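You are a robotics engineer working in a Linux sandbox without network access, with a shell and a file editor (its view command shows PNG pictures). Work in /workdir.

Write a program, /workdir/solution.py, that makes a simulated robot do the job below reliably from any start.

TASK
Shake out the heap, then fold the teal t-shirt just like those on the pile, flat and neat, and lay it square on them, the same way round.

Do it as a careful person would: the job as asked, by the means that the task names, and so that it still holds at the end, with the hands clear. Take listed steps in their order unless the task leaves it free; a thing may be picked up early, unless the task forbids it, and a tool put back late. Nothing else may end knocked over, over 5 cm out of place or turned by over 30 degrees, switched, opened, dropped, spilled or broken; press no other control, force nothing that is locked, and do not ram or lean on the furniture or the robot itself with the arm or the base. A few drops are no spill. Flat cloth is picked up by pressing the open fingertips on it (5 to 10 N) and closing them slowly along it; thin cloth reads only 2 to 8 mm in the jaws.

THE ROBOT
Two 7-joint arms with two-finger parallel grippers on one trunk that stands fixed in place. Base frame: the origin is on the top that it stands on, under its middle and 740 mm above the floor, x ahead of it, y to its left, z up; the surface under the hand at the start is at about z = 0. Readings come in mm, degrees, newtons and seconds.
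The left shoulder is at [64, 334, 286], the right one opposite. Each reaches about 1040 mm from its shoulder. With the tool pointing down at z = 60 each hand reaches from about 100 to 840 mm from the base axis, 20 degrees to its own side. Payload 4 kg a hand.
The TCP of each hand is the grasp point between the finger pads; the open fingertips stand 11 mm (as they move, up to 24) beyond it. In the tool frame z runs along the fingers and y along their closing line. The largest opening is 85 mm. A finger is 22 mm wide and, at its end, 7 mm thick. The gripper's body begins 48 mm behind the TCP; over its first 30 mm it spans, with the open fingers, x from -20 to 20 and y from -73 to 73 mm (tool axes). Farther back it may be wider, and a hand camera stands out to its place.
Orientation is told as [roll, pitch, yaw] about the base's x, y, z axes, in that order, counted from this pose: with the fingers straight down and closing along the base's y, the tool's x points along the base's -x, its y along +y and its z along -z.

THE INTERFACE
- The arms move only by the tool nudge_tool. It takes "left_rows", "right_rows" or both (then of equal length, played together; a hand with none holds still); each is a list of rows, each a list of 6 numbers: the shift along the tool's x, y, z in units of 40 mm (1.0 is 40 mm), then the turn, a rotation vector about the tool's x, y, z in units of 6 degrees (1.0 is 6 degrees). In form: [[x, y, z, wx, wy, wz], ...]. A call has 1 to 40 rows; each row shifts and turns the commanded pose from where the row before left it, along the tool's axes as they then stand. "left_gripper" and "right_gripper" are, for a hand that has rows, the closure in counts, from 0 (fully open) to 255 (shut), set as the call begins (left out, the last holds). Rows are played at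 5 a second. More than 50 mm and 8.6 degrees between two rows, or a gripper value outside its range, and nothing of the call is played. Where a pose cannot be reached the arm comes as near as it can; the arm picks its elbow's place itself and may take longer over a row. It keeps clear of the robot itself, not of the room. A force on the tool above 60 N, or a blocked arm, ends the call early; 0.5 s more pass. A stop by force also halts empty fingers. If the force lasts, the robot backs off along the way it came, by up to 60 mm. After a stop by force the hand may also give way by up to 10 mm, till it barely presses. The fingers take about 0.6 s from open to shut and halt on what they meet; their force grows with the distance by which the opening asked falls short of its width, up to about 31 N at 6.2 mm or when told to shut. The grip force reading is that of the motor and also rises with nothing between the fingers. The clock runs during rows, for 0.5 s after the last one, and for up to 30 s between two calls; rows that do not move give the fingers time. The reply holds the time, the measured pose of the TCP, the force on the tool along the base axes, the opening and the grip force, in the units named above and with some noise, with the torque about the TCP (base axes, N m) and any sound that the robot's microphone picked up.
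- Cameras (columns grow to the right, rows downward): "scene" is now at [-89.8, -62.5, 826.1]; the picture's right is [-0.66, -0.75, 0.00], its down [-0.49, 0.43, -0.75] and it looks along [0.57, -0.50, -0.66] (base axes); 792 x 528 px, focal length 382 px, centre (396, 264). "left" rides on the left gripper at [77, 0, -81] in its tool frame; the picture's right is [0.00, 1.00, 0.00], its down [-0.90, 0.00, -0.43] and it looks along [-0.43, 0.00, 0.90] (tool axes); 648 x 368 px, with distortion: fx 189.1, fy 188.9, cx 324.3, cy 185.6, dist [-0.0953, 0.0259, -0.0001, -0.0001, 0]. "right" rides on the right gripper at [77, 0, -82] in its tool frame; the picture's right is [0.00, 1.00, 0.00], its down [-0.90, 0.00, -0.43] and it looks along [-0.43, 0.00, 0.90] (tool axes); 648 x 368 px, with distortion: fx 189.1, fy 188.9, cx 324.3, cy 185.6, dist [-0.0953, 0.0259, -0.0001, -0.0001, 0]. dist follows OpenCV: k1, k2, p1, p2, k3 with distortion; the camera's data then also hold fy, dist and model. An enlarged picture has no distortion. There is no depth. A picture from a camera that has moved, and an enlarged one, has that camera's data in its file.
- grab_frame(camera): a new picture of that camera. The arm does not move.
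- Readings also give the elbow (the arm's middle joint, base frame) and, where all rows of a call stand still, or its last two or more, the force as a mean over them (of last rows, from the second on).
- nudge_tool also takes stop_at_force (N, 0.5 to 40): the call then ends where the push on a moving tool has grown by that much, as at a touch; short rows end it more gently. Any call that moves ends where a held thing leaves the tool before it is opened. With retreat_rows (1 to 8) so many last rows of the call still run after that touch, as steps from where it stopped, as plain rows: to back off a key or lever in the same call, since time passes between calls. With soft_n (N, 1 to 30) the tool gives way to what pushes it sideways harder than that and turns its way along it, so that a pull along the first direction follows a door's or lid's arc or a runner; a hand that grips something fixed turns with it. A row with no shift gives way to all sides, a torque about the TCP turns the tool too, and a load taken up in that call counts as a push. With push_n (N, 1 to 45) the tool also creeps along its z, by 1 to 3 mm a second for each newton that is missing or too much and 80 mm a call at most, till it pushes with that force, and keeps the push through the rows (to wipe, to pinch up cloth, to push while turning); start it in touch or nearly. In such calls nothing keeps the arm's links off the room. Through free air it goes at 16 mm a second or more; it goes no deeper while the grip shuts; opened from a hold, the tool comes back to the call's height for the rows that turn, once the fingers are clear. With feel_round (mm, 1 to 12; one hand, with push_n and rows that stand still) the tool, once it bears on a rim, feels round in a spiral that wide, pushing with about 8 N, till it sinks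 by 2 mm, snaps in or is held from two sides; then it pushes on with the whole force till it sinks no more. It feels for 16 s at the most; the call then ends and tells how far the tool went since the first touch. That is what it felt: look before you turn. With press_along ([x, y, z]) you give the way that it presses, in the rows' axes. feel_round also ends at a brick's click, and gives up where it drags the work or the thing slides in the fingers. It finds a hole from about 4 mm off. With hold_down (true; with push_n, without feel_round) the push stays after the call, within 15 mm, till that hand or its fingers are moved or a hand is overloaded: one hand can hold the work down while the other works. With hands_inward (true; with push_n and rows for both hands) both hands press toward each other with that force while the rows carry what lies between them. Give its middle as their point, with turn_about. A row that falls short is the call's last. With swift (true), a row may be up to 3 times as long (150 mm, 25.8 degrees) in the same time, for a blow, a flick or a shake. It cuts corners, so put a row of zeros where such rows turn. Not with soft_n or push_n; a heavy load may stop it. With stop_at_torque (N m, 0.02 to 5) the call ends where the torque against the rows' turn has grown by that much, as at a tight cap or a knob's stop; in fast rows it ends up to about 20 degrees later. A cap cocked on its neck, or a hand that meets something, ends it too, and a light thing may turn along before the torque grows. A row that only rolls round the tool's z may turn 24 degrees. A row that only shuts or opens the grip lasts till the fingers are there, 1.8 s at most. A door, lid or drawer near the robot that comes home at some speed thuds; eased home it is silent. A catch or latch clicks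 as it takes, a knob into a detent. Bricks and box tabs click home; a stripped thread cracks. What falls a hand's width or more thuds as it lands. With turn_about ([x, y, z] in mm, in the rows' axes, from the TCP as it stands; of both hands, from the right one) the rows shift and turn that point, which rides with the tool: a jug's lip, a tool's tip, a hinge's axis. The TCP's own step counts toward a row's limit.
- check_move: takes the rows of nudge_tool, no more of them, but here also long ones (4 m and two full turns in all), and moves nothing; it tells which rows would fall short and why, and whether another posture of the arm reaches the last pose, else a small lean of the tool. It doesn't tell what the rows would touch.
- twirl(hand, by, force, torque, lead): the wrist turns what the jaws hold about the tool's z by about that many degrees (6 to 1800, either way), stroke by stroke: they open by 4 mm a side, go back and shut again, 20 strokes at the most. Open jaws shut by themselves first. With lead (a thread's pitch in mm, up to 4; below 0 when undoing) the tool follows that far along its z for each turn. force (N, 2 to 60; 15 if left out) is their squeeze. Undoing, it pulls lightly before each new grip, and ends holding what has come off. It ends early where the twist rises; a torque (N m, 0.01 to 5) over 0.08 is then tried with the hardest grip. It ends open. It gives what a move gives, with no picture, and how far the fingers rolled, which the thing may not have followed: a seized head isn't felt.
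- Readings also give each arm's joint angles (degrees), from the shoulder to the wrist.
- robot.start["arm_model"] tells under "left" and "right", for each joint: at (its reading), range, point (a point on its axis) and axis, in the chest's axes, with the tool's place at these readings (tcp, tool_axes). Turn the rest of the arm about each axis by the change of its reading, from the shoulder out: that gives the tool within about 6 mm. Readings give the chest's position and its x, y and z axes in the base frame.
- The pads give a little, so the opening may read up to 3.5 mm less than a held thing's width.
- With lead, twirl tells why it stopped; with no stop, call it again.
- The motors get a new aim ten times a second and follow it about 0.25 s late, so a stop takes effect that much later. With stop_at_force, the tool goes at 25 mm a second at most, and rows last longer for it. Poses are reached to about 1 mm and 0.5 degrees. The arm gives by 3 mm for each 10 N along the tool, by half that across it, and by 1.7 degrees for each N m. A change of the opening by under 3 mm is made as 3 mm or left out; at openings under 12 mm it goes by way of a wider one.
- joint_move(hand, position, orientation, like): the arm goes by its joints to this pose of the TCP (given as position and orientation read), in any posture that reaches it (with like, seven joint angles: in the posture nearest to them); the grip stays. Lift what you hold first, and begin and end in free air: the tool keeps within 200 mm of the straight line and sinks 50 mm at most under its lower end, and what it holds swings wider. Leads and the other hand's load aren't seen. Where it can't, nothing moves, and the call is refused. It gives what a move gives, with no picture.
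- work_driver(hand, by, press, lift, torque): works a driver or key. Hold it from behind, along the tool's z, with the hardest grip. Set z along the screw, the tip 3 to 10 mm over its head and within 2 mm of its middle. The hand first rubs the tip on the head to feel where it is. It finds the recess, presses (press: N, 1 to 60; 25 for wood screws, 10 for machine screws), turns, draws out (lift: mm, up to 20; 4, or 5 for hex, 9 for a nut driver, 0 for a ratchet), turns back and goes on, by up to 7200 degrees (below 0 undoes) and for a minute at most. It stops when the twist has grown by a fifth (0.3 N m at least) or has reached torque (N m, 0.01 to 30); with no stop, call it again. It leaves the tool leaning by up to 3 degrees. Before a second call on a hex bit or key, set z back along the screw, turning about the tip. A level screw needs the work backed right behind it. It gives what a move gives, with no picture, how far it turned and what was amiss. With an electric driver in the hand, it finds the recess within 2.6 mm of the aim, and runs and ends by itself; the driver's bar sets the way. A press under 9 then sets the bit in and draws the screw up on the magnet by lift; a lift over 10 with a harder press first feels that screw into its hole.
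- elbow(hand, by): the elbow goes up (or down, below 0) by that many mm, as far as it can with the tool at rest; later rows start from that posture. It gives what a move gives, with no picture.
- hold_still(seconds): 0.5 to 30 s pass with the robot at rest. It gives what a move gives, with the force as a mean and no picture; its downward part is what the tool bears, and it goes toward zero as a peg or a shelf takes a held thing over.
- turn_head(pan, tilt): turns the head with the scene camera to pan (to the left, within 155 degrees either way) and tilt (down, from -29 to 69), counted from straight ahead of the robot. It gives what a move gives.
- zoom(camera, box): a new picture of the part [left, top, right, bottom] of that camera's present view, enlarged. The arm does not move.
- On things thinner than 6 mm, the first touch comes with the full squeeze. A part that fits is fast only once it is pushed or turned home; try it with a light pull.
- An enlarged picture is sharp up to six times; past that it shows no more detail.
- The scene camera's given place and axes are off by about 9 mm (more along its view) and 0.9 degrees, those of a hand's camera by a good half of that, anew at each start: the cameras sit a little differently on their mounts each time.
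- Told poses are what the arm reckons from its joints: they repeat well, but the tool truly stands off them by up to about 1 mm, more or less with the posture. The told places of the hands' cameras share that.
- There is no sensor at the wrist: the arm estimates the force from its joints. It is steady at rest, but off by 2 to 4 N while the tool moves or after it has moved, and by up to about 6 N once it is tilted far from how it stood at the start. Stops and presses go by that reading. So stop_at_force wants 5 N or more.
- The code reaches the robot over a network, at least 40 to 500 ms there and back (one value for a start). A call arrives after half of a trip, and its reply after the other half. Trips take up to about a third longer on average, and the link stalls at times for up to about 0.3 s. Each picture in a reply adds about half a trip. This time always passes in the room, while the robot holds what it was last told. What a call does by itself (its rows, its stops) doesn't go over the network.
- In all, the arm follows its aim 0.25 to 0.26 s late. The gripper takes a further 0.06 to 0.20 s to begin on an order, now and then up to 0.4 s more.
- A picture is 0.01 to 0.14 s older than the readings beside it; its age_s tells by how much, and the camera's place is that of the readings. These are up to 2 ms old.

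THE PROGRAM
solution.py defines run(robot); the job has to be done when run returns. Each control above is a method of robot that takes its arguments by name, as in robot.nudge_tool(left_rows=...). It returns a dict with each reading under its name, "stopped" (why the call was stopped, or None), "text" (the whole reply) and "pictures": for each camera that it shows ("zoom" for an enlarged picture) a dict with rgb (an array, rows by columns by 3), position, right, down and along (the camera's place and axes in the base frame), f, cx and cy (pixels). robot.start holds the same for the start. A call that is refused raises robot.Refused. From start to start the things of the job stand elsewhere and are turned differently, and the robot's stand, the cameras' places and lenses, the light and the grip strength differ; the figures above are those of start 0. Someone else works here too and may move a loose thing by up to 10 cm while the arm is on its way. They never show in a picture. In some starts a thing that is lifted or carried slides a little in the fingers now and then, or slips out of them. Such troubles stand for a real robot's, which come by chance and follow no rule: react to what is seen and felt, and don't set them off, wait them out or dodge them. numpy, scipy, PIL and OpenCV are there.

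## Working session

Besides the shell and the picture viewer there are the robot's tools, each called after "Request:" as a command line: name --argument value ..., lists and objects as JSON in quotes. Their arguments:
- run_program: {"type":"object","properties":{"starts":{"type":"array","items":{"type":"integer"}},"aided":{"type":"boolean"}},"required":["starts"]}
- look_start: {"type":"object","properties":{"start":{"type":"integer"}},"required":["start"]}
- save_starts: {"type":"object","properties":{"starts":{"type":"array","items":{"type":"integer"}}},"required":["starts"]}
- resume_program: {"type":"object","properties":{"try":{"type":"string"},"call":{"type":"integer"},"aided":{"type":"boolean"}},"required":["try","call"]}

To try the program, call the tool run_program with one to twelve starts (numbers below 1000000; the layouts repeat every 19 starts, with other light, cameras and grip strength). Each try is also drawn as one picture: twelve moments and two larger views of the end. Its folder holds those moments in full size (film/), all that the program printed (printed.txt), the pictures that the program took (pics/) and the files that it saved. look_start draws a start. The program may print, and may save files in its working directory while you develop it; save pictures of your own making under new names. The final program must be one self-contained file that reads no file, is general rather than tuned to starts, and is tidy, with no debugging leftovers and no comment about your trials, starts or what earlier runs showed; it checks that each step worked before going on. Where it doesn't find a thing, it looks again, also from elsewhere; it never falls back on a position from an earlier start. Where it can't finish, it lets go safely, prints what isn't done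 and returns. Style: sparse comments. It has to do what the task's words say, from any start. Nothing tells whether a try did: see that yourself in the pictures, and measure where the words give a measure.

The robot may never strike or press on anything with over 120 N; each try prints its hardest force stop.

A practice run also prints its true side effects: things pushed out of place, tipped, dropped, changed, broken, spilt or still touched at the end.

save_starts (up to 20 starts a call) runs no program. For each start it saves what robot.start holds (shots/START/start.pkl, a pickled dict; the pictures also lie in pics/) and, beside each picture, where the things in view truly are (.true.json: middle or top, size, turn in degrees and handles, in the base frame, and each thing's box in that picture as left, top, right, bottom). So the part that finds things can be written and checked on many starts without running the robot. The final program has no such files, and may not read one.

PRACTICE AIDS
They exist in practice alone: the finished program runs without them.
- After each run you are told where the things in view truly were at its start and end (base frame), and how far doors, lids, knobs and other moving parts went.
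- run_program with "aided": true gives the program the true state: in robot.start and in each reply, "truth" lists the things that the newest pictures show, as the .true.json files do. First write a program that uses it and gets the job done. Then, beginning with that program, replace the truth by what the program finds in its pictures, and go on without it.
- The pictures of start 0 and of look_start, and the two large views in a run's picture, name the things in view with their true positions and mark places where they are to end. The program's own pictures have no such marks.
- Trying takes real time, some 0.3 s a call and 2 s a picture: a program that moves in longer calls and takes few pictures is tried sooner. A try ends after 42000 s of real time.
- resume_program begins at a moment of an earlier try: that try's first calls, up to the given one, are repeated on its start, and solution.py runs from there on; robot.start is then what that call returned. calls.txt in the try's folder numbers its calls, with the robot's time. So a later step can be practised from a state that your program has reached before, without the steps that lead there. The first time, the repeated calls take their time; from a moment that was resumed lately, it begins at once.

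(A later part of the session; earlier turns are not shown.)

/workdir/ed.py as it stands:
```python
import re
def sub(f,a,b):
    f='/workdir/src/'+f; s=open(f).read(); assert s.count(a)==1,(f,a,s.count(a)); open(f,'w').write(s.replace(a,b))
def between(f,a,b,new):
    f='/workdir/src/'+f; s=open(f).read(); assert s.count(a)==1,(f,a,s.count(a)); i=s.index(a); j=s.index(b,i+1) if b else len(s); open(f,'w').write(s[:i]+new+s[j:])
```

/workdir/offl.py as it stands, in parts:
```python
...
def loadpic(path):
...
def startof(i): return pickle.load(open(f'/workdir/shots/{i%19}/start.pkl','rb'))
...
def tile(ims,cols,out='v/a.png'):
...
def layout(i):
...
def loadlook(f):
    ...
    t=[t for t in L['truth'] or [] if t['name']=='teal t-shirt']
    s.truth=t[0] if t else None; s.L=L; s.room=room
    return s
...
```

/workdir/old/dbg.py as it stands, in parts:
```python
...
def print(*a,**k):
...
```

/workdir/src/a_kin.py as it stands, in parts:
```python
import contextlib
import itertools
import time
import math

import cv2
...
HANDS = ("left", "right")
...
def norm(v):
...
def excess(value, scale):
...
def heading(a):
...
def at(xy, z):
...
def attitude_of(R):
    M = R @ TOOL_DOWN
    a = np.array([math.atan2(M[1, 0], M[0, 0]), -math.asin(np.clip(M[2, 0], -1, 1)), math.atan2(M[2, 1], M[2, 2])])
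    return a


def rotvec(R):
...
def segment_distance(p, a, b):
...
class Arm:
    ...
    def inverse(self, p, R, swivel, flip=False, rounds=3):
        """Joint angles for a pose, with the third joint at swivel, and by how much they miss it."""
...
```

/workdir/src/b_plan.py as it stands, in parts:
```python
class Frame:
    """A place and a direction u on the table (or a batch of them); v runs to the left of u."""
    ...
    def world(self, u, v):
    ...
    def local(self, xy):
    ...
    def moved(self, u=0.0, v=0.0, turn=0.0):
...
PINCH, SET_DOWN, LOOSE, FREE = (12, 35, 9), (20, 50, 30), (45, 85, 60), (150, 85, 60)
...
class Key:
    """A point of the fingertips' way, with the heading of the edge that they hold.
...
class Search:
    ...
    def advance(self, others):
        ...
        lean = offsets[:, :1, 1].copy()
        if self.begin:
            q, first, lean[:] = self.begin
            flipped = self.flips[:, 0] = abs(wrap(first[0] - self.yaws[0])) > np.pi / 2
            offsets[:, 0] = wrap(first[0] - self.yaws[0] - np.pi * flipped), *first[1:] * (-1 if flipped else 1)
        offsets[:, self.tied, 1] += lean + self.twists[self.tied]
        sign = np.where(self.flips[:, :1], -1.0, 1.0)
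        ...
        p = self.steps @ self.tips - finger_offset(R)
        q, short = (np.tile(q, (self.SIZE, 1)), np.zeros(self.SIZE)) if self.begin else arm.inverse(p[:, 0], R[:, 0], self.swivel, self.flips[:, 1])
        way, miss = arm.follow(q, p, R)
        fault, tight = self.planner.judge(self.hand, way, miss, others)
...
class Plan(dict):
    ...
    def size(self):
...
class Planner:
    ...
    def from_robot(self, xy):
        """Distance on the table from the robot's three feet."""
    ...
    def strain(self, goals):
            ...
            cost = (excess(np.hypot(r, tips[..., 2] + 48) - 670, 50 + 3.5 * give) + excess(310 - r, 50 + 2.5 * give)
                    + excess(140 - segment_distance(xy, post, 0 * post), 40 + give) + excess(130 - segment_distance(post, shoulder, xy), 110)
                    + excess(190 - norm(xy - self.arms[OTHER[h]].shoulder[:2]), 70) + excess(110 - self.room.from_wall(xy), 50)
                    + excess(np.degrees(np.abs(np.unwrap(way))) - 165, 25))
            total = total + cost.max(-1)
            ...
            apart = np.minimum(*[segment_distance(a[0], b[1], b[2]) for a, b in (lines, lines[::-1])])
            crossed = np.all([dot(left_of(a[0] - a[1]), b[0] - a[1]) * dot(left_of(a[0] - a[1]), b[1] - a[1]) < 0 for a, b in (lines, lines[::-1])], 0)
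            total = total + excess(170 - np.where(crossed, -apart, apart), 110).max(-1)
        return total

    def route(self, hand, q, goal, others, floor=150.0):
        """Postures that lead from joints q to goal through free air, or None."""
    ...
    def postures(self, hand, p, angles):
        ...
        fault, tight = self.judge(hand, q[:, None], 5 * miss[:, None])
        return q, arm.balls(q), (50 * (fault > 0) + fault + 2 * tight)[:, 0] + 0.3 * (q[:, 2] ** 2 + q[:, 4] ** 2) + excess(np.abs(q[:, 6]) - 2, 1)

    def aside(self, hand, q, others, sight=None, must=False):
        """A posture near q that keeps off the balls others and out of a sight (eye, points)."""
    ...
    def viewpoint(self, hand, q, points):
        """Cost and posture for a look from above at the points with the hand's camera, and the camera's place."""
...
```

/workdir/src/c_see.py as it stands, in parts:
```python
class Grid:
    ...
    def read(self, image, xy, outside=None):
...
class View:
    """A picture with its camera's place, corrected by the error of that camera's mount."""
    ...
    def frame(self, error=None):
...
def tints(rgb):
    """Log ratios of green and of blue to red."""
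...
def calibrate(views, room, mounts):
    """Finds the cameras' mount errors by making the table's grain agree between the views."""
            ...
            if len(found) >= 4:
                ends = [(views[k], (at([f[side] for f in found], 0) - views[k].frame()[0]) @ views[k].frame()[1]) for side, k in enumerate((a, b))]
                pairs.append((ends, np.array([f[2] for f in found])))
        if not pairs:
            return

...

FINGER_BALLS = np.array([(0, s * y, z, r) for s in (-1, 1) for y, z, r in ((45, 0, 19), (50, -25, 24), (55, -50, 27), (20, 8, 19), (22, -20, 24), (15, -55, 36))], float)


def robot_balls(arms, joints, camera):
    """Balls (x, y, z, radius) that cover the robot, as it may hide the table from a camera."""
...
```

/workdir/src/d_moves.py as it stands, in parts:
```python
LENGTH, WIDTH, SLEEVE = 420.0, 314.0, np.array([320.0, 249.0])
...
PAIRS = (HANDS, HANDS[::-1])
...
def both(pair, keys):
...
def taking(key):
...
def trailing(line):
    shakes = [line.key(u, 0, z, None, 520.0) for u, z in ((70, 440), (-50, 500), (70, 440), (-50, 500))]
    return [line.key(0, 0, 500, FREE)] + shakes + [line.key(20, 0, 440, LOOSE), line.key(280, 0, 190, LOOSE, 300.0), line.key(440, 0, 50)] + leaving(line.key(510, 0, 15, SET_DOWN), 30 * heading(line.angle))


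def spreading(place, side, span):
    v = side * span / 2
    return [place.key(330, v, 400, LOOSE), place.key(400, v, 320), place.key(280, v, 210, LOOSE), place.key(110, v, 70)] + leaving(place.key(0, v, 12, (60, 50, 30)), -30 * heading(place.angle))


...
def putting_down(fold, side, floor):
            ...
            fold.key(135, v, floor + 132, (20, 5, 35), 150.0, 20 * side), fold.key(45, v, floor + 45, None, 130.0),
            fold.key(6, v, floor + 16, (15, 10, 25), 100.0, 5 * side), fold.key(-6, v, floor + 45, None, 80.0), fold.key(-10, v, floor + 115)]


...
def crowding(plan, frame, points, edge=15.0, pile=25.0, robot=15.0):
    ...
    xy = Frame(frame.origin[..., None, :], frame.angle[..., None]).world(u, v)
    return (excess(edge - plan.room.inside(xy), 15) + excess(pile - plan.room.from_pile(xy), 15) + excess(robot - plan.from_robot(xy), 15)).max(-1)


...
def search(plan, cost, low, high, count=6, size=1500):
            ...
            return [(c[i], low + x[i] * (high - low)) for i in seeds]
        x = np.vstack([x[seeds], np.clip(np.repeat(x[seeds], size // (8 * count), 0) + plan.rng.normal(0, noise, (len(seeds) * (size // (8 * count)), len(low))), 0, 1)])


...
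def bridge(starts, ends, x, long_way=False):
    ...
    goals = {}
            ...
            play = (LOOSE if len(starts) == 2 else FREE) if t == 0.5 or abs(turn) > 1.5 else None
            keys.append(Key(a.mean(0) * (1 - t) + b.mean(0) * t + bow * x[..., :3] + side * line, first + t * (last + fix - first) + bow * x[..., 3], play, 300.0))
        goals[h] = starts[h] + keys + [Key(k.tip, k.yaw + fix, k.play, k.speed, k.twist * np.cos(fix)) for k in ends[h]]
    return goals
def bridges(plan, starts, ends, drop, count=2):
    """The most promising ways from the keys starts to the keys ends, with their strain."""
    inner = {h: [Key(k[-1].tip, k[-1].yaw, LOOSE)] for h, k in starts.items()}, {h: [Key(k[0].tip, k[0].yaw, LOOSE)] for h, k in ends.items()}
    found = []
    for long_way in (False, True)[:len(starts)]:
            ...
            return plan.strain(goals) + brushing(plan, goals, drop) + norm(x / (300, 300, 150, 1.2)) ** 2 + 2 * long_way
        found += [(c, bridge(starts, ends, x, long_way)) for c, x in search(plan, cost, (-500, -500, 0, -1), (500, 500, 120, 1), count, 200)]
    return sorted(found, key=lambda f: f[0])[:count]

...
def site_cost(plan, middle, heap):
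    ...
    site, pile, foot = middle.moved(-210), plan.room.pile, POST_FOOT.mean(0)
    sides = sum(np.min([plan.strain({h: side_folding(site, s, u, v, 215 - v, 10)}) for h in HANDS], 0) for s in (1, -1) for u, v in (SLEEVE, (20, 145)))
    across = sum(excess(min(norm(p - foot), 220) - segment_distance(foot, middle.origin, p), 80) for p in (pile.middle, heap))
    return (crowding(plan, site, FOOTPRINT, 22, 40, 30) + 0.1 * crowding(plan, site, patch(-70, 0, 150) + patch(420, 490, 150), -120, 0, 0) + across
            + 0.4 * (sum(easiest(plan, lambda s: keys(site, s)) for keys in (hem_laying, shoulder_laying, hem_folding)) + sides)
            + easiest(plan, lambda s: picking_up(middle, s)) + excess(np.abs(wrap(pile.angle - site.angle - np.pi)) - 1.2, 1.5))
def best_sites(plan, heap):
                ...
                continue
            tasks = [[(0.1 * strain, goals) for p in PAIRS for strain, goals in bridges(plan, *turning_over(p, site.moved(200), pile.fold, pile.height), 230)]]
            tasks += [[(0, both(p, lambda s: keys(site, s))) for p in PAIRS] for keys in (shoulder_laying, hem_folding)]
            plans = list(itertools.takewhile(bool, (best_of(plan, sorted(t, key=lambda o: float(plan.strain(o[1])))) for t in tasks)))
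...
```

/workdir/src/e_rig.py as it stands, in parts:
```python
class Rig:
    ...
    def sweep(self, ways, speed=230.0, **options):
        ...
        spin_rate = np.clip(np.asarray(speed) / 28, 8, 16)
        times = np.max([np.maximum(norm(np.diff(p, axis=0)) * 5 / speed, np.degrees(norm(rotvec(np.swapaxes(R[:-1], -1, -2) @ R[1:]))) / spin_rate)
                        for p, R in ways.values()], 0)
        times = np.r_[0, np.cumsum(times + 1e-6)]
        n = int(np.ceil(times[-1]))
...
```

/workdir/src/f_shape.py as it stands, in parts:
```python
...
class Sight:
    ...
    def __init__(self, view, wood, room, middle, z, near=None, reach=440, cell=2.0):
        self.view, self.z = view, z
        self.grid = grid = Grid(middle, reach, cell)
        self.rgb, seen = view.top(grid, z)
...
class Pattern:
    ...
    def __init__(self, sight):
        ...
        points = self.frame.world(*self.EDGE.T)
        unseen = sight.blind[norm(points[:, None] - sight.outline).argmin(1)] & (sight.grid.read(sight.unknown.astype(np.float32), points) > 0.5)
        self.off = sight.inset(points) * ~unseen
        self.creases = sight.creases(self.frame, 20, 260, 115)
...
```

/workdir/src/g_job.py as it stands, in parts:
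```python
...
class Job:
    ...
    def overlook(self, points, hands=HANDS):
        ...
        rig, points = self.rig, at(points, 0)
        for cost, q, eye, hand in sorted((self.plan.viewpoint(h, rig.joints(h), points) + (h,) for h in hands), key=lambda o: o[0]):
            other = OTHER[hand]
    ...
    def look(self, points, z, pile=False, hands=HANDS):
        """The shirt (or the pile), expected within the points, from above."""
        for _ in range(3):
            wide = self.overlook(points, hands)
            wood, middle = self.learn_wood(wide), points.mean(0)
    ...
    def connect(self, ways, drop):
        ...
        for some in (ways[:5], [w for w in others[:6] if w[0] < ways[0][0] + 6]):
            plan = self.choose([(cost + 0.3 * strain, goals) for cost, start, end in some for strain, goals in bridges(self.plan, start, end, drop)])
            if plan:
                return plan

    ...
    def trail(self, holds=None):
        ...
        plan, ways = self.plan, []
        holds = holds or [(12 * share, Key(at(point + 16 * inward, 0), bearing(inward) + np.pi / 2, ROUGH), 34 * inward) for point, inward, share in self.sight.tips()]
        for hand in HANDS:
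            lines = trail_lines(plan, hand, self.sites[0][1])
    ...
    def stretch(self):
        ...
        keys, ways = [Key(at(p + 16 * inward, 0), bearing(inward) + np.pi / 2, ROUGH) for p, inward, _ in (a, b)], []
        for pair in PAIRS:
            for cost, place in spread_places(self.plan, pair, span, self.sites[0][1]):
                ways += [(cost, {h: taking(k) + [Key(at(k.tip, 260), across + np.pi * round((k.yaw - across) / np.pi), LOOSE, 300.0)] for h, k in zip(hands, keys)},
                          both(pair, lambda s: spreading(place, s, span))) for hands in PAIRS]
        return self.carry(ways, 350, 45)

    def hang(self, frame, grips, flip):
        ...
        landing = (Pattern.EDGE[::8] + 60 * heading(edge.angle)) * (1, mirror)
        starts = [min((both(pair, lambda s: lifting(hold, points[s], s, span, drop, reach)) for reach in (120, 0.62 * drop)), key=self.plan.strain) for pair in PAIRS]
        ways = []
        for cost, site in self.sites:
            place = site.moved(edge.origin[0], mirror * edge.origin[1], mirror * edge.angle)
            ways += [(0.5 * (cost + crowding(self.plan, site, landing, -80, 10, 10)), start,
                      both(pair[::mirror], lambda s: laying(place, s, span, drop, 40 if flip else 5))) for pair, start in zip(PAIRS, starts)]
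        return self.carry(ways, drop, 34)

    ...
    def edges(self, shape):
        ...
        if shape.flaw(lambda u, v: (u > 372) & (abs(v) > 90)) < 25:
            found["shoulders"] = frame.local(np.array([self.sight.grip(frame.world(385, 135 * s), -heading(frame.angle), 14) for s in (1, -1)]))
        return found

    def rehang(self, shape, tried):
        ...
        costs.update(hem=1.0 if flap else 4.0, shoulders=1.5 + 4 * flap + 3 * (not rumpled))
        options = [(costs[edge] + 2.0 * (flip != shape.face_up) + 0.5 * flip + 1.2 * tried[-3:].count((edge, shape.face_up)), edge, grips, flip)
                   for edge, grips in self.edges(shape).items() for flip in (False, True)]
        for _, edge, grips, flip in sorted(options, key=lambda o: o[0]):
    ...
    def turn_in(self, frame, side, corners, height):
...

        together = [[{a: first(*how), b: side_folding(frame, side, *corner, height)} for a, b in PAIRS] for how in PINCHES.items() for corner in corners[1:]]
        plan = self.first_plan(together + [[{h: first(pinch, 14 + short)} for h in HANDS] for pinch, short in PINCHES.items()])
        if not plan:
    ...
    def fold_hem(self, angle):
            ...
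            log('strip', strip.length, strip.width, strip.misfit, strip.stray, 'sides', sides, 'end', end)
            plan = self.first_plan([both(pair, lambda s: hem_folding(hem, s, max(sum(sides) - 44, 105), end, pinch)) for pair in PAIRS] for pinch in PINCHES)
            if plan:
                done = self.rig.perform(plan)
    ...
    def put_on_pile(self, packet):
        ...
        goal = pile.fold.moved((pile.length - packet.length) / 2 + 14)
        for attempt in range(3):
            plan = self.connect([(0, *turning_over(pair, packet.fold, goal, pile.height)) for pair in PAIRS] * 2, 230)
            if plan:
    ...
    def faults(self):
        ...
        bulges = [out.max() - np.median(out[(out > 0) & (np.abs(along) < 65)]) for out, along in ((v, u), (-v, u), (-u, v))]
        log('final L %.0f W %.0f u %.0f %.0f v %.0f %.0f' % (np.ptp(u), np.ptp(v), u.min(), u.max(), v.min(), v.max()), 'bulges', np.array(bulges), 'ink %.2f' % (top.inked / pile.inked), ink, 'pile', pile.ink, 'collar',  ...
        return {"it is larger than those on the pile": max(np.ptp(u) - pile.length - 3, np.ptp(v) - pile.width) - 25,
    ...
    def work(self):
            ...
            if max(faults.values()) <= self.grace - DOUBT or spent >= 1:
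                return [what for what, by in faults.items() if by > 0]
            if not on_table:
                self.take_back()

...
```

```bash
cd /workdir; cat > t_reg.py <<'EOF'
from t_trail import *
import offl
offl.log=lambda *a:None
def dig(x): return '%.6f'%float(np.sum(np.asarray(x,float)*np.cos(np.arange(np.size(x)).reshape(np.shape(x)))))
P=layout(15); S=best_sites(P,np.array([400.,0])); print('sites',[(dig(c),dig(f.origin)) for c,f in S])
d='runs/044_start262'
j=job_at(d,2); j.sight=loadlook(d+'/look04.pkl')
def pf(s,plan,*a,**k): print('  perform',[dig(x.way) for x in plan.values()]); return True
Fake.perform=pf
print(j.trail()); j.sight=loadlook(d+'/look05.pkl'); print(j.stretch()); j.sight=loadlook(d+'/look08.pkl'); print(j.hang_by_hem())
j=job_at(d,4); j.grace=0; j.n=4; j.now={'time_s':0}
def nxt(*a,**k):
    j.n+=1; return loadlook('%s/look%02d.pkl'%(d,j.n))
j.seek=nxt
def find(*a): j.sight=nxt()
j.find=find; j.survey=lambda:None; j.touch=lambda p,o: pf(j,p); j.size=np.array([214.,183])
print(j.work()); j.n-=1; print({k:round(float(v),3) for k,v in j.faults().items()})
j.find=lambda *a:None; j.find_pile=lambda:None; j.take_back()
L=[loadlook(d+'/look%02d.pkl'%k) for k in range(1,8)]; m={c:np.zeros(6) for c in ('scene',)+HANDS}
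for s in L: s.view.mounts=m
calibrate([s.view for s in L],L[0].room,m); print({k:dig(v) for k,v in m.items()})
class R:
    start=startof(15); Refused=KeyError
    def nudge_tool(s,**a): print('nudge',{k:dig(v) for k,v in a.items()}); return {'stopped':None}
rig=Rig(R()); rig.plan.room=P.room
c,q,eye=rig.plan.viewpoint('left',rig.joints('left'),at(ring(np.array([400.,0]),200),0)); print(dig(c),dig(q))
print(dig(rig.plan.aside('right',rig.joints('right'),rig.plan.arms['left'].balls(q)[None])))
print(dig(rig.plan.route('left',rig.joints('left'),q,rig.balls('right'))))
rig.glide({'left':(rig.tip('left')+[[0,0,50],[100,50,0]],np.array([[0.3,0.1,0],[1,0.2,0.1]]))})
print(dig(robot_balls(rig.plan.arms,{h:rig.joints(h) for h in HANDS},'left')))
EOF
time OMP_NUM_THREADS=1 python3 t_reg.py > /tmp/reg0.txt 2>&1; cut -c1-200 /tmp/reg0.txt
```

```text
sites [('1.524533', '118.698728'), ('3.148793', '424.831948'), ('3.167871', '250.481532'), ('3.452594', '163.393647'), ('4.817173', '523.688464')]
  perform ['-0.154565']
True
  perform ['-0.884069', '-0.148208']
True
  perform ['1.471072', '-0.273579']
True
  perform ['0.362292']
  perform ['-2.296360', '-0.971267']
  perform ['2.210773', '-1.903338']
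  perform ['2.207611', '-1.657009']
  perform ['-0.412214', '0.663730']
  perform ['0.723371', '-1.167587']
  perform ['-1.143578', '7.059329']
  perform ['-1.785934', '3.523849']
  perform ['-1.993043', '-3.217864']
  perform ['-1.345064', '-1.984714']
  perform ['-1.912582', '-2.508624']
  perform ['-0.483667', '-2.658038']
  perform ['-1.406169']
[]
{'it is larger than those on the pile': -9.734, 'it is not square on the pile': -13.839, 'something sticks out': -8.218, 'it lies askew': -11.791, 'its collar is not in the middle': -13.056, 'its coll
  perform ['-0.300869']
{'scene': '0.000000', 'left': '0.000000', 'right': '0.000000'}
0.423200 2.195236
-3.416220
2.195236
nudge {'left_rows': '3.099963'}
890.812674
real	0m32.313s
user	0m31.858s
sys	0m0.548s
```

```bash
cd /workdir; sed -i '/^ *log(/d' src/e_rig.py src/g_job.py; cat > /tmp/tidy.py <<'EOF'
import sys; sys.path.insert(0,'/workdir')
from ed import *
A,B,C,D,E,F,G='a_kin.py','b_plan.py','c_see.py','d_moves.py','e_rig.py','f_shape.py','g_job.py'
sub(A,'''import contextlib
import itertools
import time
import math
''','''"""Shakes out a heaped t-shirt, folds it like those on the pile and lays it square on them.

Lengths are in mm and angles in radians unless said otherwise.
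"""

import contextlib
import itertools
import math
import time
''')
sub(A,'''    a = np.array([math.atan2(M[1, 0], M[0, 0]), -math.asin(np.clip(M[2, 0], -1, 1)), math.atan2(M[2, 1], M[2, 2])])
    return a
''','''    return np.array([math.atan2(M[1, 0], M[0, 0]), -math.asin(np.clip(M[2, 0], -1, 1)), math.atan2(M[2, 1], M[2, 2])])
''')
sub(B,'''        q, short = (np.tile(q, (self.SIZE, 1)), np.zeros(self.SIZE)) if self.begin else arm.inverse(p[:, 0], R[:, 0], self.swivel, self.flips[:, 1])
''','''        if self.begin:
            q, short = np.tile(q, (self.SIZE, 1)), np.zeros(self.SIZE)
        else:
            q, short = arm.inverse(p[:, 0], R[:, 0], self.swivel, self.flips[:, 1])
''')
sub(B,'''                    + excess(140 - segment_distance(xy, post, 0 * post), 40 + give) + excess(130 - segment_distance(post, shoulder, xy), 110)
''','''                    + excess(140 - segment_distance(xy, post, 0 * post), 40 + give)
                    + excess(130 - segment_distance(post, shoulder, xy), 110)
''')
sub(B,'''b[1] - a[1]) < 0 for a, b in (lines, lines[::-1])], 0)
''','''b[1] - a[1]) < 0
                              for a, b in (lines, lines[::-1])], 0)
''')
sub(B,'''        return q, arm.balls(q), (50 * (fault > 0) + fault + 2 * tight)[:, 0] + 0.3 * (q[:, 2] ** 2 + q[:, 4] ** 2) + excess(np.abs(q[:, 6]) - 2, 1)
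''','''        cost = (50 * (fault > 0) + fault + 2 * tight)[:, 0] + 0.3 * (q[:, 2] ** 2 + q[:, 4] ** 2) + excess(np.abs(q[:, 6]) - 2, 1)
        return q, arm.balls(q), cost
''')
sub(C,''' @ views[k].frame()[1]) for side, k in enumerate((a, b))]
''',''' @ views[k].frame()[1])
                        for side, k in enumerate((a, b))]
''')
sub(C,'''FINGER_BALLS = np.array([(0, s * y, z, r) for s in (-1, 1) for y, z, r in ((45, 0, 19), (50, -25, 24), (55, -50, 27), (20, 8, 19), (22, -20, 24), (15, -55, 36))], float)
''','''FINGER_SHAPE = ((45, 0, 19), (50, -25, 24), (55, -50, 27), (20, 8, 19), (22, -20, 24), (15, -55, 36))
FINGER_BALLS = np.array([(0, s * y, z, r) for s in (-1, 1) for y, z, r in FINGER_SHAPE], float)
''')
sub(D,'''    return [line.key(0, 0, 500, FREE)] + shakes + [line.key(20, 0, 440, LOOSE), line.key(280, 0, 190, LOOSE, 300.0), line.key(440, 0, 50)] + leaving(line.key(510, 0, 15, SET_DOWN), 30 * heading(line.angle))
''','''    down = [line.key(20, 0, 440, LOOSE), line.key(280, 0, 190, LOOSE, 300.0), line.key(440, 0, 50)]
    return [line.key(0, 0, 500, FREE)] + shakes + down + leaving(line.key(510, 0, 15, SET_DOWN), 30 * heading(line.angle))
''')
sub(D,'''    return [place.key(330, v, 400, LOOSE), place.key(400, v, 320), place.key(280, v, 210, LOOSE), place.key(110, v, 70)] + leaving(place.key(0, v, 12, (60, 50, 30)), -30 * heading(place.angle))
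''','''    down = [place.key(330, v, 400, LOOSE), place.key(400, v, 320), place.key(280, v, 210, LOOSE), place.key(110, v, 70)]
    return down + leaving(place.key(0, v, 12, (60, 50, 30)), -30 * heading(place.angle))
''')
sub(D,'''None, 80.0), fold.key(-10, v, floor + 115)]''','''None, 80.0),
            fold.key(-10, v, floor + 115)]''')
sub(D,''' + excess(robot - plan.from_robot(xy), 15)).max(-1)''','''
            + excess(robot - plan.from_robot(xy), 15)).max(-1)''')
sub(D,'''        x = np.vstack([x[seeds], np.clip(np.repeat(x[seeds], size // (8 * count), 0) + plan.rng.normal(0, noise, (len(seeds) * (size // (8 * count)), len(low))), 0, 1)])
''','''        copies = np.repeat(x[seeds], size // (8 * count), 0)
        x = np.vstack([x[seeds], np.clip(copies + plan.rng.normal(0, noise, copies.shape), 0, 1)])
''')
sub(D,'''            keys.append(Key(a.mean(0) * (1 - t) + b.mean(0) * t + bow * x[..., :3] + side * line, first + t * (last + fix - first) + bow * x[..., 3], play, 300.0))
''','''            tip = a.mean(0) * (1 - t) + b.mean(0) * t + bow * x[..., :3] + side * line
            keys.append(Key(tip, first + t * (last + fix - first) + bow * x[..., 3], play, 300.0))
''')
sub(D,'''    inner = {h: [Key(k[-1].tip, k[-1].yaw, LOOSE)] for h, k in starts.items()}, {h: [Key(k[0].tip, k[0].yaw, LOOSE)] for h, k in ends.items()}
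''','''    inner = [{h: [Key(keys[i].tip, keys[i].yaw, LOOSE)] for h, keys in goals.items()} for goals, i in ((starts, -1), (ends, 0))]
''')
sub(D,'''        found += [(c, bridge(starts, ends, x, long_way)) for c, x in search(plan, cost, (-500, -500, 0, -1), (500, 500, 120, 1), count, 200)]
''','''        bows = search(plan, cost, (-500, -500, 0, -1), (500, 500, 120, 1), count, 200)
        found += [(c, bridge(starts, ends, x, long_way)) for c, x in bows]
''')
sub(D,''' for h in HANDS], 0) for s in (1, -1) for u, v in (SLEEVE''',''' for h in HANDS], 0)
                for s in (1, -1) for u, v in (SLEEVE''')
sub(D,'''    return (crowding(plan, site, FOOTPRINT, 22, 40, 30) + 0.1 * crowding(plan, site, patch(-70, 0, 150) + patch(420, 490, 150), -120, 0, 0) + across
''','''    beyond = patch(-70, 0, 150) + patch(420, 490, 150)
    return (crowding(plan, site, FOOTPRINT, 22, 40, 30) + 0.1 * crowding(plan, site, beyond, -120, 0, 0) + across
''')
sub(D,'''            tasks = [[(0.1 * strain, goals) for p in PAIRS for strain, goals in bridges(plan, *turning_over(p, site.moved(200), pile.fold, pile.height), 230)]]
''','''            lifts = [turning_over(p, site.moved(200), pile.fold, pile.height) for p in PAIRS]
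            tasks = [[(0.1 * strain, goals) for ends in lifts for strain, goals in bridges(plan, *ends, 230)]]
''')
sub(E,'''        times = np.max([np.maximum(norm(np.diff(p, axis=0)) * 5 / speed, np.degrees(norm(rotvec(np.swapaxes(R[:-1], -1, -2) @ R[1:]))) / spin_rate)
''','''        times = np.max([np.maximum(norm(np.diff(p, axis=0)) * 5 / speed,
                                   np.degrees(norm(rotvec(np.swapaxes(R[:-1], -1, -2) @ R[1:]))) / spin_rate)
''')
sub(F,'''        unseen = sight.blind[norm(points[:, None] - sight.outline).argmin(1)] & (sight.grid.read(sight.unknown.astype(np.float32), points) > 0.5)
''','''        nearest = norm(points[:, None] - sight.outline).argmin(1)
        unseen = sight.blind[nearest] & (sight.grid.read(sight.unknown.astype(np.float32), points) > 0.5)
''')
sub(G,'''            plan = self.choose([(cost + 0.3 * strain, goals) for cost, start, end in some for strain, goals in bridges(self.plan, start, end, drop)])
''','''            plan = self.choose([(cost + 0.3 * strain, goals) for cost, start, end in some
                                for strain, goals in bridges(self.plan, start, end, drop)])
''')
sub(G,'''ROUGH), 34 * inward) for point, inward, share in self.sight.tips()]''','''ROUGH), 34 * inward)
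                          for point, inward, share in self.sight.tips()]''')
sub(G,'''        for pair in PAIRS:
            for cost, place in spread_places(self.plan, pair, span, self.sites[0][1]):
                ways += [(cost, {h: taking(k) + [Key(at(k.tip, 260), across + np.pi * round((k.yaw - across) / np.pi), LOOSE, 300.0)] for h, k in zip(hands, keys)},
                          both(pair, lambda s: spreading(place, s, span))) for hands in PAIRS]
''','''        lifts = [taking(k) + [Key(at(k.tip, 260), across + np.pi * round((k.yaw - across) / np.pi), LOOSE, 300.0)] for k in keys]
        for pair in PAIRS:
            for cost, place in spread_places(self.plan, pair, span, self.sites[0][1]):
                ways += [(cost, dict(zip(hands, lifts)), both(pair, lambda s: spreading(place, s, span))) for hands in PAIRS]
''')
sub(G,'''for reach in (120, 0.62 * drop)), key=self.plan.strain) for pair in PAIRS]''','''for reach in (120, 0.62 * drop)),
                      key=self.plan.strain) for pair in PAIRS]''')
sub(G,'''            ways += [(0.5 * (cost + crowding(self.plan, site, landing, -80, 10, 10)), start,
                      both(pair[::mirror], lambda s: laying(place, s, span, drop, 40 if flip else 5))) for pair, start in zip(PAIRS, starts)]
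''','''            ends = [both(pair[::mirror], lambda s: laying(place, s, span, drop, 40 if flip else 5)) for pair in PAIRS]
            ways += [(0.5 * (cost + crowding(self.plan, site, landing, -80, 10, 10)), start, end) for start, end in zip(starts, ends)]
''')
sub(G,'''            found["shoulders"] = frame.local(np.array([self.sight.grip(frame.world(385, 135 * s), -heading(frame.angle), 14) for s in (1, -1)]))
''','''            grips = [self.sight.grip(frame.world(385, 135 * s), -heading(frame.angle), 14) for s in (1, -1)]
            found["shoulders"] = frame.local(np.array(grips))
''')
sub(G,'''        options = [(costs[edge] + 2.0 * (flip != shape.face_up) + 0.5 * flip + 1.2 * tried[-3:].count((edge, shape.face_up)), edge, grips, flip)
''','''        repeats = {edge: tried[-3:].count((edge, shape.face_up)) for edge in costs}
        options = [(costs[edge] + 2.0 * (flip != shape.face_up) + 0.5 * flip + 1.2 * repeats[edge], edge, grips, flip)
''')
sub(G,''' for a, b in PAIRS] for how in PINCHES.items() for corner in corners[1:]]''',''' for a, b in PAIRS]
                    for how in PINCHES.items() for corner in corners[1:]]''')
sub(G,'''            plan = self.first_plan([both(pair, lambda s: hem_folding(hem, s, max(sum(sides) - 44, 105), end, pinch)) for pair in PAIRS] for pinch in PINCHES)
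''','''            span = max(sum(sides) - 44, 105)
            plan = self.first_plan([both(pair, lambda s: hem_folding(hem, s, span, end, pinch)) for pair in PAIRS] for pinch in PINCHES)
''')
sub(G,'''        for attempt in range(3):
            plan = self.connect(''','''        for _ in range(3):
            plan = self.connect(''')
sub(G,'''                return [what for what, by in faults.items() if by > 0]
''','''                return [what for what, by in faults.items() if by > 0]
            print("Folding the shirt anew: " + max(faults, key=faults.get))
''')
EOF
python3 /tmp/tidy.py && grep -c '.\{141,\}' src/*.py; OMP_NUM_THREADS=1 python3 t_reg.py > /tmp/reg1.txt 2>&1; diff /tmp/reg0.txt /tmp/reg1.txt && echo SAME
cat src/[a-y]_*.py > solution.py; python3 - <<'EOF'
import ast,collections,builtins
src=open('/workdir/solution.py').read(); t=ast.parse(src)
loads=collections.Counter([n.id for n in ast.walk(t) if isinstance(n,ast.Name) and isinstance(n.ctx,ast.Load)])
attrs=collections.Counter([n.attr for n in ast.walk(t) if isinstance(n,ast.Attribute) and isinstance(n.ctx,ast.Load)])
for n in ast.walk(t):
    if isinstance(n,(ast.FunctionDef,ast.ClassDef)) and not loads[n.name] and not attrs[n.name] and not n.name.startswith('__'): print('unused def',n.name)
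    if isinstance(n,ast.Attribute) and isinstance(n.ctx,ast.Store) and not attrs[n.attr]: print('unused attr',n.attr,n.lineno)
    if isinstance(n,ast.Name) and isinstance(n.ctx,ast.Store) and not loads[n.id] and not attrs[n.id] and n.id!='_': print('unused name',n.id,n.lineno)
    if isinstance(n,ast.FunctionDef):
        L={m.id for m in ast.walk(n) if isinstance(m,ast.Name) and isinstance(m.ctx,ast.Load)}
        S={m.id for m in ast.walk(n) if isinstance(m,ast.Name) and isinstance(m.ctx,ast.Store)}|{a.arg for a in n.args.args}
        if S-L-{'_','self'}: print('unused local',n.name,S-L-{'_','self'})
defined={n.id for n in ast.walk(t) if isinstance(n,ast.Name) and isinstance(n.ctx,ast.Store)}|{n.arg for n in ast.walk(t) if isinstance(n,ast.arg)}|{n.name for n in ast.walk(t) if isinstance(n,(ast.FunctionDef,ast.ClassDef,ast.ExceptHandler))}|{(n.asname or n.name) for n in ast.walk(t) if isinstance(n,ast.alias)}
print('undefined',set(loads)-defined-set(dir(builtins)))
print('unused imports',[(n.asname or n.name) for n in ast.walk(t) if isinstance(n,ast.alias) and not loads[n.asname or n.name]])
EOF
grep -n '#' solution.py; grep -n 'open(\|print(' solution.py; wc -l solution.py
```

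```text
src/a_kin.py:0
src/b_plan.py:0
src/c_see.py:0
src/d_moves.py:0
src/e_rig.py:0
src/f_shape.py:0
src/g_job.py:0
SAME
unused def run
unused local overlook {'cost'}
unused attr z 1332
undefined set()
unused imports []
803:# Plays for a pinch, the best first, each with the mm by which a corner held that way falls short.
1923:            # The less time is left, the less a nearly neat fold is worth undoing.
1927:            print("Folding the shirt anew: " + max(faults, key=faults.get))
1939:    print("Not done: " + "; ".join(faults) if faults else "The shirt lies folded on the pile.")
1939 solution.py
```

```bash
cd /workdir; python3 - <<'EOF'
from ed import *
sub('f_shape.py','''        self.view, self.z = view, z
''','')
sub('g_job.py','for cost, q, eye, hand in sorted(','for _, q, eye, hand in sorted(')
s=open('offl.py').read().replace("s.L=L; s.room=room","s.L=L; s.room=room; s.view=v; s.z=L['z']"); open('offl.py','w').write(s)
EOF
grep -n '\.view\b' src/*.py | grep -v 'self\.view(' ; OMP_NUM_THREADS=1 python3 t_reg.py > /tmp/reg1.txt 2>&1; diff /tmp/reg0.txt /tmp/reg1.txt && echo SAME
cat src/[a-y]_*.py > solution.py; python3 -m py_compile solution.py && cp solution.py old/final_candidate1.py; md5sum solution.py; df -h /workdir | tail -1
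```

```text
SAME
3423da6711912fce7206b400e8f65daa  solution.py
/dev/vda        252G  4.5G   77G   6% /
```

Request:
run_program --starts '[281,282,283,284,285,286,287,288,289,290,291,292]' --aided false

```text
start 281: the program ran to its end; ended at 527 s after 205 calls; force stops 0; side effects: none; picture: runs/049_start281/film.png
truly, at the start (base frame, mm): teal t-shirt middle [245.0, -266.0, 32.0], its own corners (two of the hem, then the upper outer ends) [[325.0, -273.0, 1.0], [251.0, -269.0, 1.0], [214.0, -160.0, 1.0], [287.0, -350.0, 1.0]], the middle of its top edge [166.0, -229.0, 5.0], 21% lying open
truly, at the end (base frame, mm): teal t-shirt middle [390.0, 282.0, 56.0], its own corners (two of the hem, then the upper outer ends) [[287.0, 274.0, 47.0], [320.0, 296.0, 56.0], [342.0, 239.0, 67.0], [380.0, 321.0, 51.0]], the middle of its top edge [276.0, 294.0, 46.0], 26% lying open; folded teal t-shirt middle [377.0, 285.0, 31.0], turned 79.0 degrees; folded teal t-shirt middle [367.0, 287.0, 10.0], turned 76.0 degrees
The shirt lies folded on the pile.

start 282: the program ran to its end; ended at 2481 s after 850 calls; force stops 0; side effects: none; picture: runs/049_start282/film.png
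truly, at the start (base frame, mm): teal t-shirt middle [379.0, -56.0, 32.0], its own corners (two of the hem, then the upper outer ends) [[382.0, 23.0, 1.0], [382.0, -50.0, 1.0], [275.0, -93.0, 1.0], [460.0, -10.0, 1.0]], the middle of its top edge [346.0, -137.0, 5.0], 20% lying open
truly, at the end (base frame, mm): teal t-shirt middle [-194.0, 235.0, 56.0], its own corners (two of the hem, then the upper outer ends) [[-150.0, 172.0, 46.0], [-191.0, 180.0, 43.0], [-205.0, 168.0, 57.0], [-226.0, 175.0, 54.0]], the middle of its top edge [-171.0, 112.0, 44.0], 27% lying open; folded teal t-shirt middle [-192.0, 226.0, 31.0], turned -167.0 degrees; folded teal t-shirt middle [-180.0, 215.0, 10.0], turned -170.0 degrees
Folding the shirt anew: a side did not fold straight
Folding the shirt anew: it lies askew
Folding the shirt anew: its front is not smooth
Folding the shirt anew: its collar is not in the middle
The shirt lies folded on the pile.

start 283: the program ran to its end; ended at 504 s after 196 calls; force stops 0; side effects: none; picture: runs/049_start283/film.png
truly, at the start (base frame, mm): teal t-shirt middle [315.0, -63.0, 32.0], its own corners (two of the hem, then the upper outer ends) [[293.0, 14.0, 1.0], [316.0, -56.0, 1.0], [227.0, -130.0, 1.0], [378.0, 6.0, 1.0]], the middle of its top edge [308.0, -150.0, 5.0], 20% lying open
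truly, at the end (base frame, mm): teal t-shirt middle [-186.0, 231.0, 55.0], its own corners (two of the hem, then the upper outer ends) [[-105.0, 142.0, 45.0], [-223.0, 158.0, 47.0], [-213.0, 186.0, 57.0], [-218.0, 180.0, 51.0]], the middle of its top edge [-179.0, 112.0, 43.0], 29% lying open; folded teal t-shirt middle [-186.0, 222.0, 31.0], turned -179.0 degrees; folded teal t-shirt middle [-181.0, 212.0, 10.0], turned 179.0 degrees
The shirt lies folded on the pile.

start 284: the program ran to its end; ended at 620 s after 246 calls; force stops 0; side effects: none; picture: runs/049_start284/film.png
truly, at the start (base frame, mm): teal t-shirt middle [267.0, -311.0, 32.0], its own corners (two of the hem, then the upper outer ends) [[339.0, -278.0, 1.0], [274.0, -311.0, 1.0], [187.0, -233.0, 1.0], [344.0, -364.0, 1.0]], the middle of its top edge [180.0, -316.0, 5.0], 21% lying open; folded teal t-shirt middle [362.0, 158.0, 31.0], turned 89.0 degrees; folded teal t-shirt middle [352.0, 157.0, 10.0], turned 86.0 degrees
truly, at the end (base frame, mm): teal t-shirt middle [372.0, 156.0, 55.0], its own corners (two of the hem, then the upper outer ends) [[278.0, 111.0, 47.0], [290.0, 161.0, 55.0], [327.0, 103.0, 66.0], [323.0, 184.0, 52.0]], the middle of its top edge [259.0, 162.0, 43.0], 27% lying open
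The shirt lies folded on the pile.

start 285: the program ran to its end; ended at 1249 s after 444 calls; force stops 0; side effects: none; picture: runs/049_start285/film.png
truly, at the start (base frame, mm): teal t-shirt middle [622.0, -431.0, 32.0], its own corners (two of the hem, then the upper outer ends) [[693.0, -396.0, 1.0], [629.0, -431.0, 1.0], [540.0, -356.0, 1.0], [701.0, -481.0, 1.0]], the middle of its top edge [535.0, -439.0, 5.0], 20% lying open; folded teal t-shirt middle [420.0, 12.0, 31.0], turned 159.0 degrees; folded teal t-shirt middle [419.0, 2.0, 10.0], turned 157.0 degrees
truly, at the end (base frame, mm): teal t-shirt middle [424.0, 23.0, 57.0], its own corners (two of the hem, then the upper outer ends) [[409.0, -55.0, 43.0], [378.0, -16.0, 43.0], [446.0, -35.0, 66.0], [364.0, -10.0, 46.0]], the middle of its top edge [380.0, -93.0, 43.0], 27% lying open; folded teal t-shirt middle [420.0, 12.0, 31.0], turned 159.0 degrees; folded teal t-shirt middle [419.0, 2.0, 10.0], turned 157.0 degrees
Folding the shirt anew: the shirt did not fold up neatly
Folding the shirt anew: the shirt did not fold up neatly
The shirt lies folded on the pile.

start 286: the program ran to its end; ended at 2354 s after 794 calls; force stops 0; side effects: none; picture: runs/049_start286/film.png
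truly, at the start (base frame, mm): teal t-shirt middle [365.0, -442.0, 32.0], its own corners (two of the hem, then the upper outer ends) [[415.0, -381.0, 1.0], [371.0, -439.0, 1.0], [259.0, -408.0, 1.0], [457.0, -455.0, 1.0]], the middle of its top edge [289.0, -486.0, 5.0], 20% lying open; folded teal t-shirt middle [207.0, -36.0, 31.0], turned 134.0 degrees; folded teal t-shirt middle [201.0, -44.0, 10.0], turned 131.0 degrees
truly, at the end (base frame, mm): teal t-shirt middle [214.0, -26.0, 57.0], its own corners (two of the hem, then the upper outer ends) [[190.0, -99.0, 44.0], [144.0, -1.0, 43.0], [189.0, -89.0, 56.0], [158.0, -19.0, 54.0]], the middle of its top edge [133.0, -98.0, 48.0], 27% lying open; folded teal t-shirt middle [207.0, -36.0, 31.0], turned 134.0 degrees; folded teal t-shirt middle [201.0, -44.0, 10.0], turned 131.0 degrees
Folding the shirt anew: it is larger than those on the pile
Folding the shirt anew: it is larger than those on the pile
Folding the shirt anew: its collar is not in the middle
The shirt lies folded on the pile.

start 287: the program ran to its end; ended at 391 s after 159 calls; force stops 0; side effects: none; picture: runs/049_start287/film.png
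truly, at the start (base frame, mm): teal t-shirt middle [146.0, -190.0, 32.0], its own corners (two of the hem, then the upper outer ends) [[225.0, -204.0, 1.0], [152.0, -194.0, 1.0], [124.0, -82.0, 1.0], [181.0, -277.0, 1.0]], the middle of its top edge [71.0, -146.0, 5.0], 20% lying open
truly, at the end (base frame, mm): teal t-shirt middle [353.0, 345.0, 55.0], its own corners (two of the hem, then the upper outer ends) [[263.0, 317.0, 46.0], [270.0, 344.0, 48.0], [324.0, 305.0, 55.0], [335.0, 362.0, 60.0]], the middle of its top edge [237.0, 339.0, 43.0], 25% lying open; folded teal t-shirt middle [339.0, 342.0, 31.0], turned 99.0 degrees; folded teal t-shirt middle [327.0, 331.0, 10.0], turned 96.0 degrees
The shirt lies folded on the pile.

start 288: the program ran to its end; ended at 456 s after 185 calls; force stops 0; side effects: none; picture: runs/049_start288/film.png
truly, at the start (base frame, mm): teal t-shirt middle [219.0, -258.0, 32.0], its own corners (two of the hem, then the upper outer ends) [[291.0, -223.0, 1.0], [226.0, -258.0, 1.0], [137.0, -183.0, 1.0], [298.0, -308.0, 1.0]], the middle of its top edge [132.0, -266.0, 5.0], 20% lying open
truly, at the end (base frame, mm): teal t-shirt middle [354.0, 294.0, 56.0], its own corners (two of the hem, then the upper outer ends) [[290.0, 224.0, 47.0], [259.0, 315.0, 43.0], [348.0, 225.0, 65.0], [285.0, 308.0, 47.0]], the middle of its top edge [249.0, 231.0, 43.0], 28% lying open; folded teal t-shirt middle [345.0, 291.0, 31.0], turned 123.0 degrees; folded teal t-shirt middle [340.0, 286.0, 10.0], turned 121.0 degrees
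The shirt lies folded on the pile.

start 289: the program ran to its end; ended at 492 s after 178 calls; force stops 0; side effects: none; picture: runs/049_start289/film.png
truly, at the start (base frame, mm): teal t-shirt middle [133.0, -587.0, 32.0], its own corners (two of the hem, then the upper outer ends) [[211.0, -570.0, 1.0], [140.0, -588.0, 1.0], [72.0, -494.0, 1.0], [197.0, -655.0, 1.0]], the middle of its top edge [47.0, -574.0, 5.0], 21% lying open; folded teal t-shirt middle [392.0, -25.0, 31.0], turned 59.0 degrees; folded teal t-shirt middle [384.0, -28.0, 10.0], turned 56.0 degrees
truly, at the end (base frame, mm): teal t-shirt middle [407.0, -34.0, 57.0], its own corners (two of the hem, then the upper outer ends) [[316.0, -4.0, 44.0], [348.0, 13.0, 47.0], [354.0, -52.0, 60.0], [404.0, -10.0, 58.0]], the middle of its top edge [319.0, 40.0, 43.0], 25% lying open; folded teal t-shirt middle [392.0, -25.0, 31.0], turned 59.0 degrees; folded teal t-shirt middle [384.0, -28.0, 10.0], turned 56.0 degrees
The shirt lies folded on the pile.

start 290: the program ran to its end; ended at 2650 s after 906 calls; force stops 0; side effects: none; picture: runs/049_start290/film.png
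truly, at the start (base frame, mm): teal t-shirt middle [196.0, -38.0, 32.0], its own corners (two of the hem, then the upper outer ends) [[188.0, 41.0, 1.0], [198.0, -31.0, 1.0], [96.0, -88.0, 1.0], [271.0, 18.0, 1.0]], the middle of its top edge [173.0, -122.0, 5.0], 21% lying open
truly, at the end (base frame, mm): teal t-shirt middle [-174.0, 253.0, 56.0], its own corners (two of the hem, then the upper outer ends) [[-176.0, 161.0, 46.0], [-203.0, 186.0, 53.0], [-142.0, 213.0, 57.0], [-217.0, 233.0, 60.0]], the middle of its top edge [-183.0, 138.0, 43.0], 26% lying open
Folding the shirt anew: it lies askew
Folding the shirt anew: a side did not fold straight
Folding the shirt anew: its collar is not in the middle
Folding the shirt anew: it lies askew
The shirt lies folded on the pile.

start 291: the program ran to its end; ended at 1778 s after 631 calls; force stops 0; side effects: none; picture: runs/049_start291/film.png
truly, at the start (base frame, mm): teal t-shirt middle [523.0, -578.0, 32.0], its own corners (two of the hem, then the upper outer ends) [[561.0, -508.0, 1.0], [528.0, -573.0, 1.0], [413.0, -563.0, 1.0], [616.0, -573.0, 1.0]], the middle of its top edge [456.0, -634.0, 5.0], 20% lying open; folded teal t-shirt middle [246.0, 3.0, 31.0], turned 124.0 degrees; folded teal t-shirt middle [238.0, -2.0, 10.0], turned 122.0 degrees
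truly, at the end (base frame, mm): teal t-shirt middle [259.0, 1.0, 55.0], its own corners (two of the hem, then the upper outer ends) [[208.0, -53.0, 47.0], [169.0, -27.0, 50.0], [264.0, -49.0, 65.0], [244.0, -64.0, 62.0]], the middle of its top edge [154.0, -56.0, 43.0], 26% lying open; folded teal t-shirt middle [246.0, 3.0, 31.0], turned 124.0 degrees
Folding the shirt anew: it is larger than those on the pile
Folding the shirt anew: a side did not fold straight
Folding the shirt anew: a side did not fold straight
The shirt lies folded on the pile.

start 292: the program ran to its end; ended at 607 s after 241 calls; force stops 0; side effects: none; picture: runs/049_start292/film.png
truly, at the start (base frame, mm): teal t-shirt middle [531.0, -341.0, 32.0], its own corners (two of the hem, then the upper outer ends) [[598.0, -298.0, 1.0], [538.0, -340.0, 1.0], [441.0, -276.0, 1.0], [615.0, -382.0, 1.0]], the middle of its top edge [446.0, -359.0, 5.0], 21% lying open; folded teal t-shirt middle [364.0, 169.0, 31.0], turned 126.0 degrees; folded teal t-shirt middle [355.0, 164.0, 10.0], turned 123.0 degrees
truly, at the end (base frame, mm): teal t-shirt middle [374.0, 175.0, 55.0], its own corners (two of the hem, then the upper outer ends) [[315.0, 87.0, 48.0], [304.0, 152.0, 54.0], [372.0, 112.0, 60.0], [318.0, 186.0, 53.0]], the middle of its top edge [279.0, 112.0, 51.0], 26% lying open; folded teal t-shirt middle [364.0, 169.0, 31.0], turned 126.0 degrees; folded teal t-shirt middle [355.0, 164.0, 10.0], turned 123.0 degrees
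The shirt lies folded on the pile.
```

```bash
cd /workdir; ls runs/049_start281 runs/049_start281/film; ls runs/049_start281/pics | tail -6; cat > fv.py <<'EOF'
from offl import *
R={281:((390,282),(276,294,46),(377,285),79),282:((-194,235),(-171,112,44),(-192,226),-167),283:((-186,231),(-179,112,43),(-186,222),-179),284:((372,156),(259,162,43),(362,158),89),285:((424,23),(380,-93,43),(420,12),159),286:((214,-26),(133,-98,48),(207,-36),134),287:((353,345),(237,339,43),(339,342),99),288:((354,294),(249,231,43),(345,291),123),289:((407,-34),(319,40,43),(392,-25),59),290:((-174,253),(-183,138,43),(-177,236),175),291:((259,1),(154,-56,43),(246,3),124),292:((374,175),(279,112,51),(364,169),126)}
ims=[]
for k,(m,n,p,a) in R.items():
    F=Frame(p,np.radians(a+90)); f=sorted(glob.glob('runs/049_start%d/pics/*_zoom.png'%k),key=lambda s:int(os.path.basename(s).split('_')[0]))[-1]
    v=View(loadpic(f),'left',{'left':np.zeros(6)},[])
    uu,vv=np.mgrid[170:-170:-0.85,170:-170:-0.85]
    uv=v.project(at(F.world(uu,vv),52)).astype('f4'); rgb=cv2.remap(v.rgb,uv[...,0],uv[...,1],cv2.INTER_LINEAR)
    t=tints(rgb); teal=(t[...,0]>0.2)&(t[...,1]>0.2)&(rgb.sum(-1)>20)
    mask=ndimage.binary_fill_holes(cv2.morphologyEx(teal.astype('u1'),cv2.MORPH_OPEN,disc(3)))
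    lab,_=ndimage.label(mask); mask=lab==lab[200,200]
    im=np.ascontiguousarray(np.clip(rgb*min(2.5,105/np.median(rgb[mask].mean(-1))),0,255).astype('u1')[...,::-1])
    cv2.putText(im,str(k),(4,18),0,0.6,(0,255,255),2); ims.append(im)
    print(k,os.path.basename(f),'L %.0f W %.0f'%(np.ptp(uu[mask]),np.ptp(vv[mask])),'middle',F.local(np.array(m,float)).round(),'neck',F.local(np.array(n,float)).round(),n[2])
tile(ims,4,'v/final049.png')
EOF
OMP_NUM_THREADS=1 python3 fv.py
```

```text
runs/049_start281:
calls.txt
film
film.png
pics
printed.txt
solution.py

runs/049_start281/film:
00_0s.png
01_17s.png
02_60s.png
03_87s.png
04_113s.png
05_150s.png
06_177s.png
07_222s.png
08_288s.png
09_365s.png
10_428s.png
11_527s.png
221_zoom.json
221_zoom.png
241_left.json
241_left.png
242_zoom.json
242_zoom.png
281 242_zoom.png L 230 W 180 middle [-13.   0.] neck [101.  10.] 46
282 911_zoom.png L 236 W 173 middle [-9.  0.] neck [116.  -5.] 44
283 230_zoom.png L 235 W 196 middle [-9.  0.] neck [110.   5.] 43
284 286_zoom.png L 230 W 190 middle [-10.   2.] neck [103.  -2.] 43
285 496_zoom.png L 245 W 189 middle [-12.  -0.] neck [112.   0.] 43
286 856_zoom.png L 249 W 185 middle [-12.  -2.] neck [96. -7.] 48
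287 193_zoom.png L 229 W 184 middle [-14.  -1.] neck [101. -13.] 43
288 219_zoom.png L 241 W 185 middle [-9.  2.] neck [113.  -2.] 43
289 213_zoom.png L 235 W 180 middle [-17.  -0.] neck [ 96. -18.] 43
290 969_zoom.png L 238 W 174 middle [-17.   2.] neck [98.  3.] 43
291 687_zoom.png L 231 W 180 middle [-10.   9.] neck [109.  -3.] 43
292 279_zoom.png L 229 W 183 middle [-12.   1.] neck [102.  -4.] 51
```

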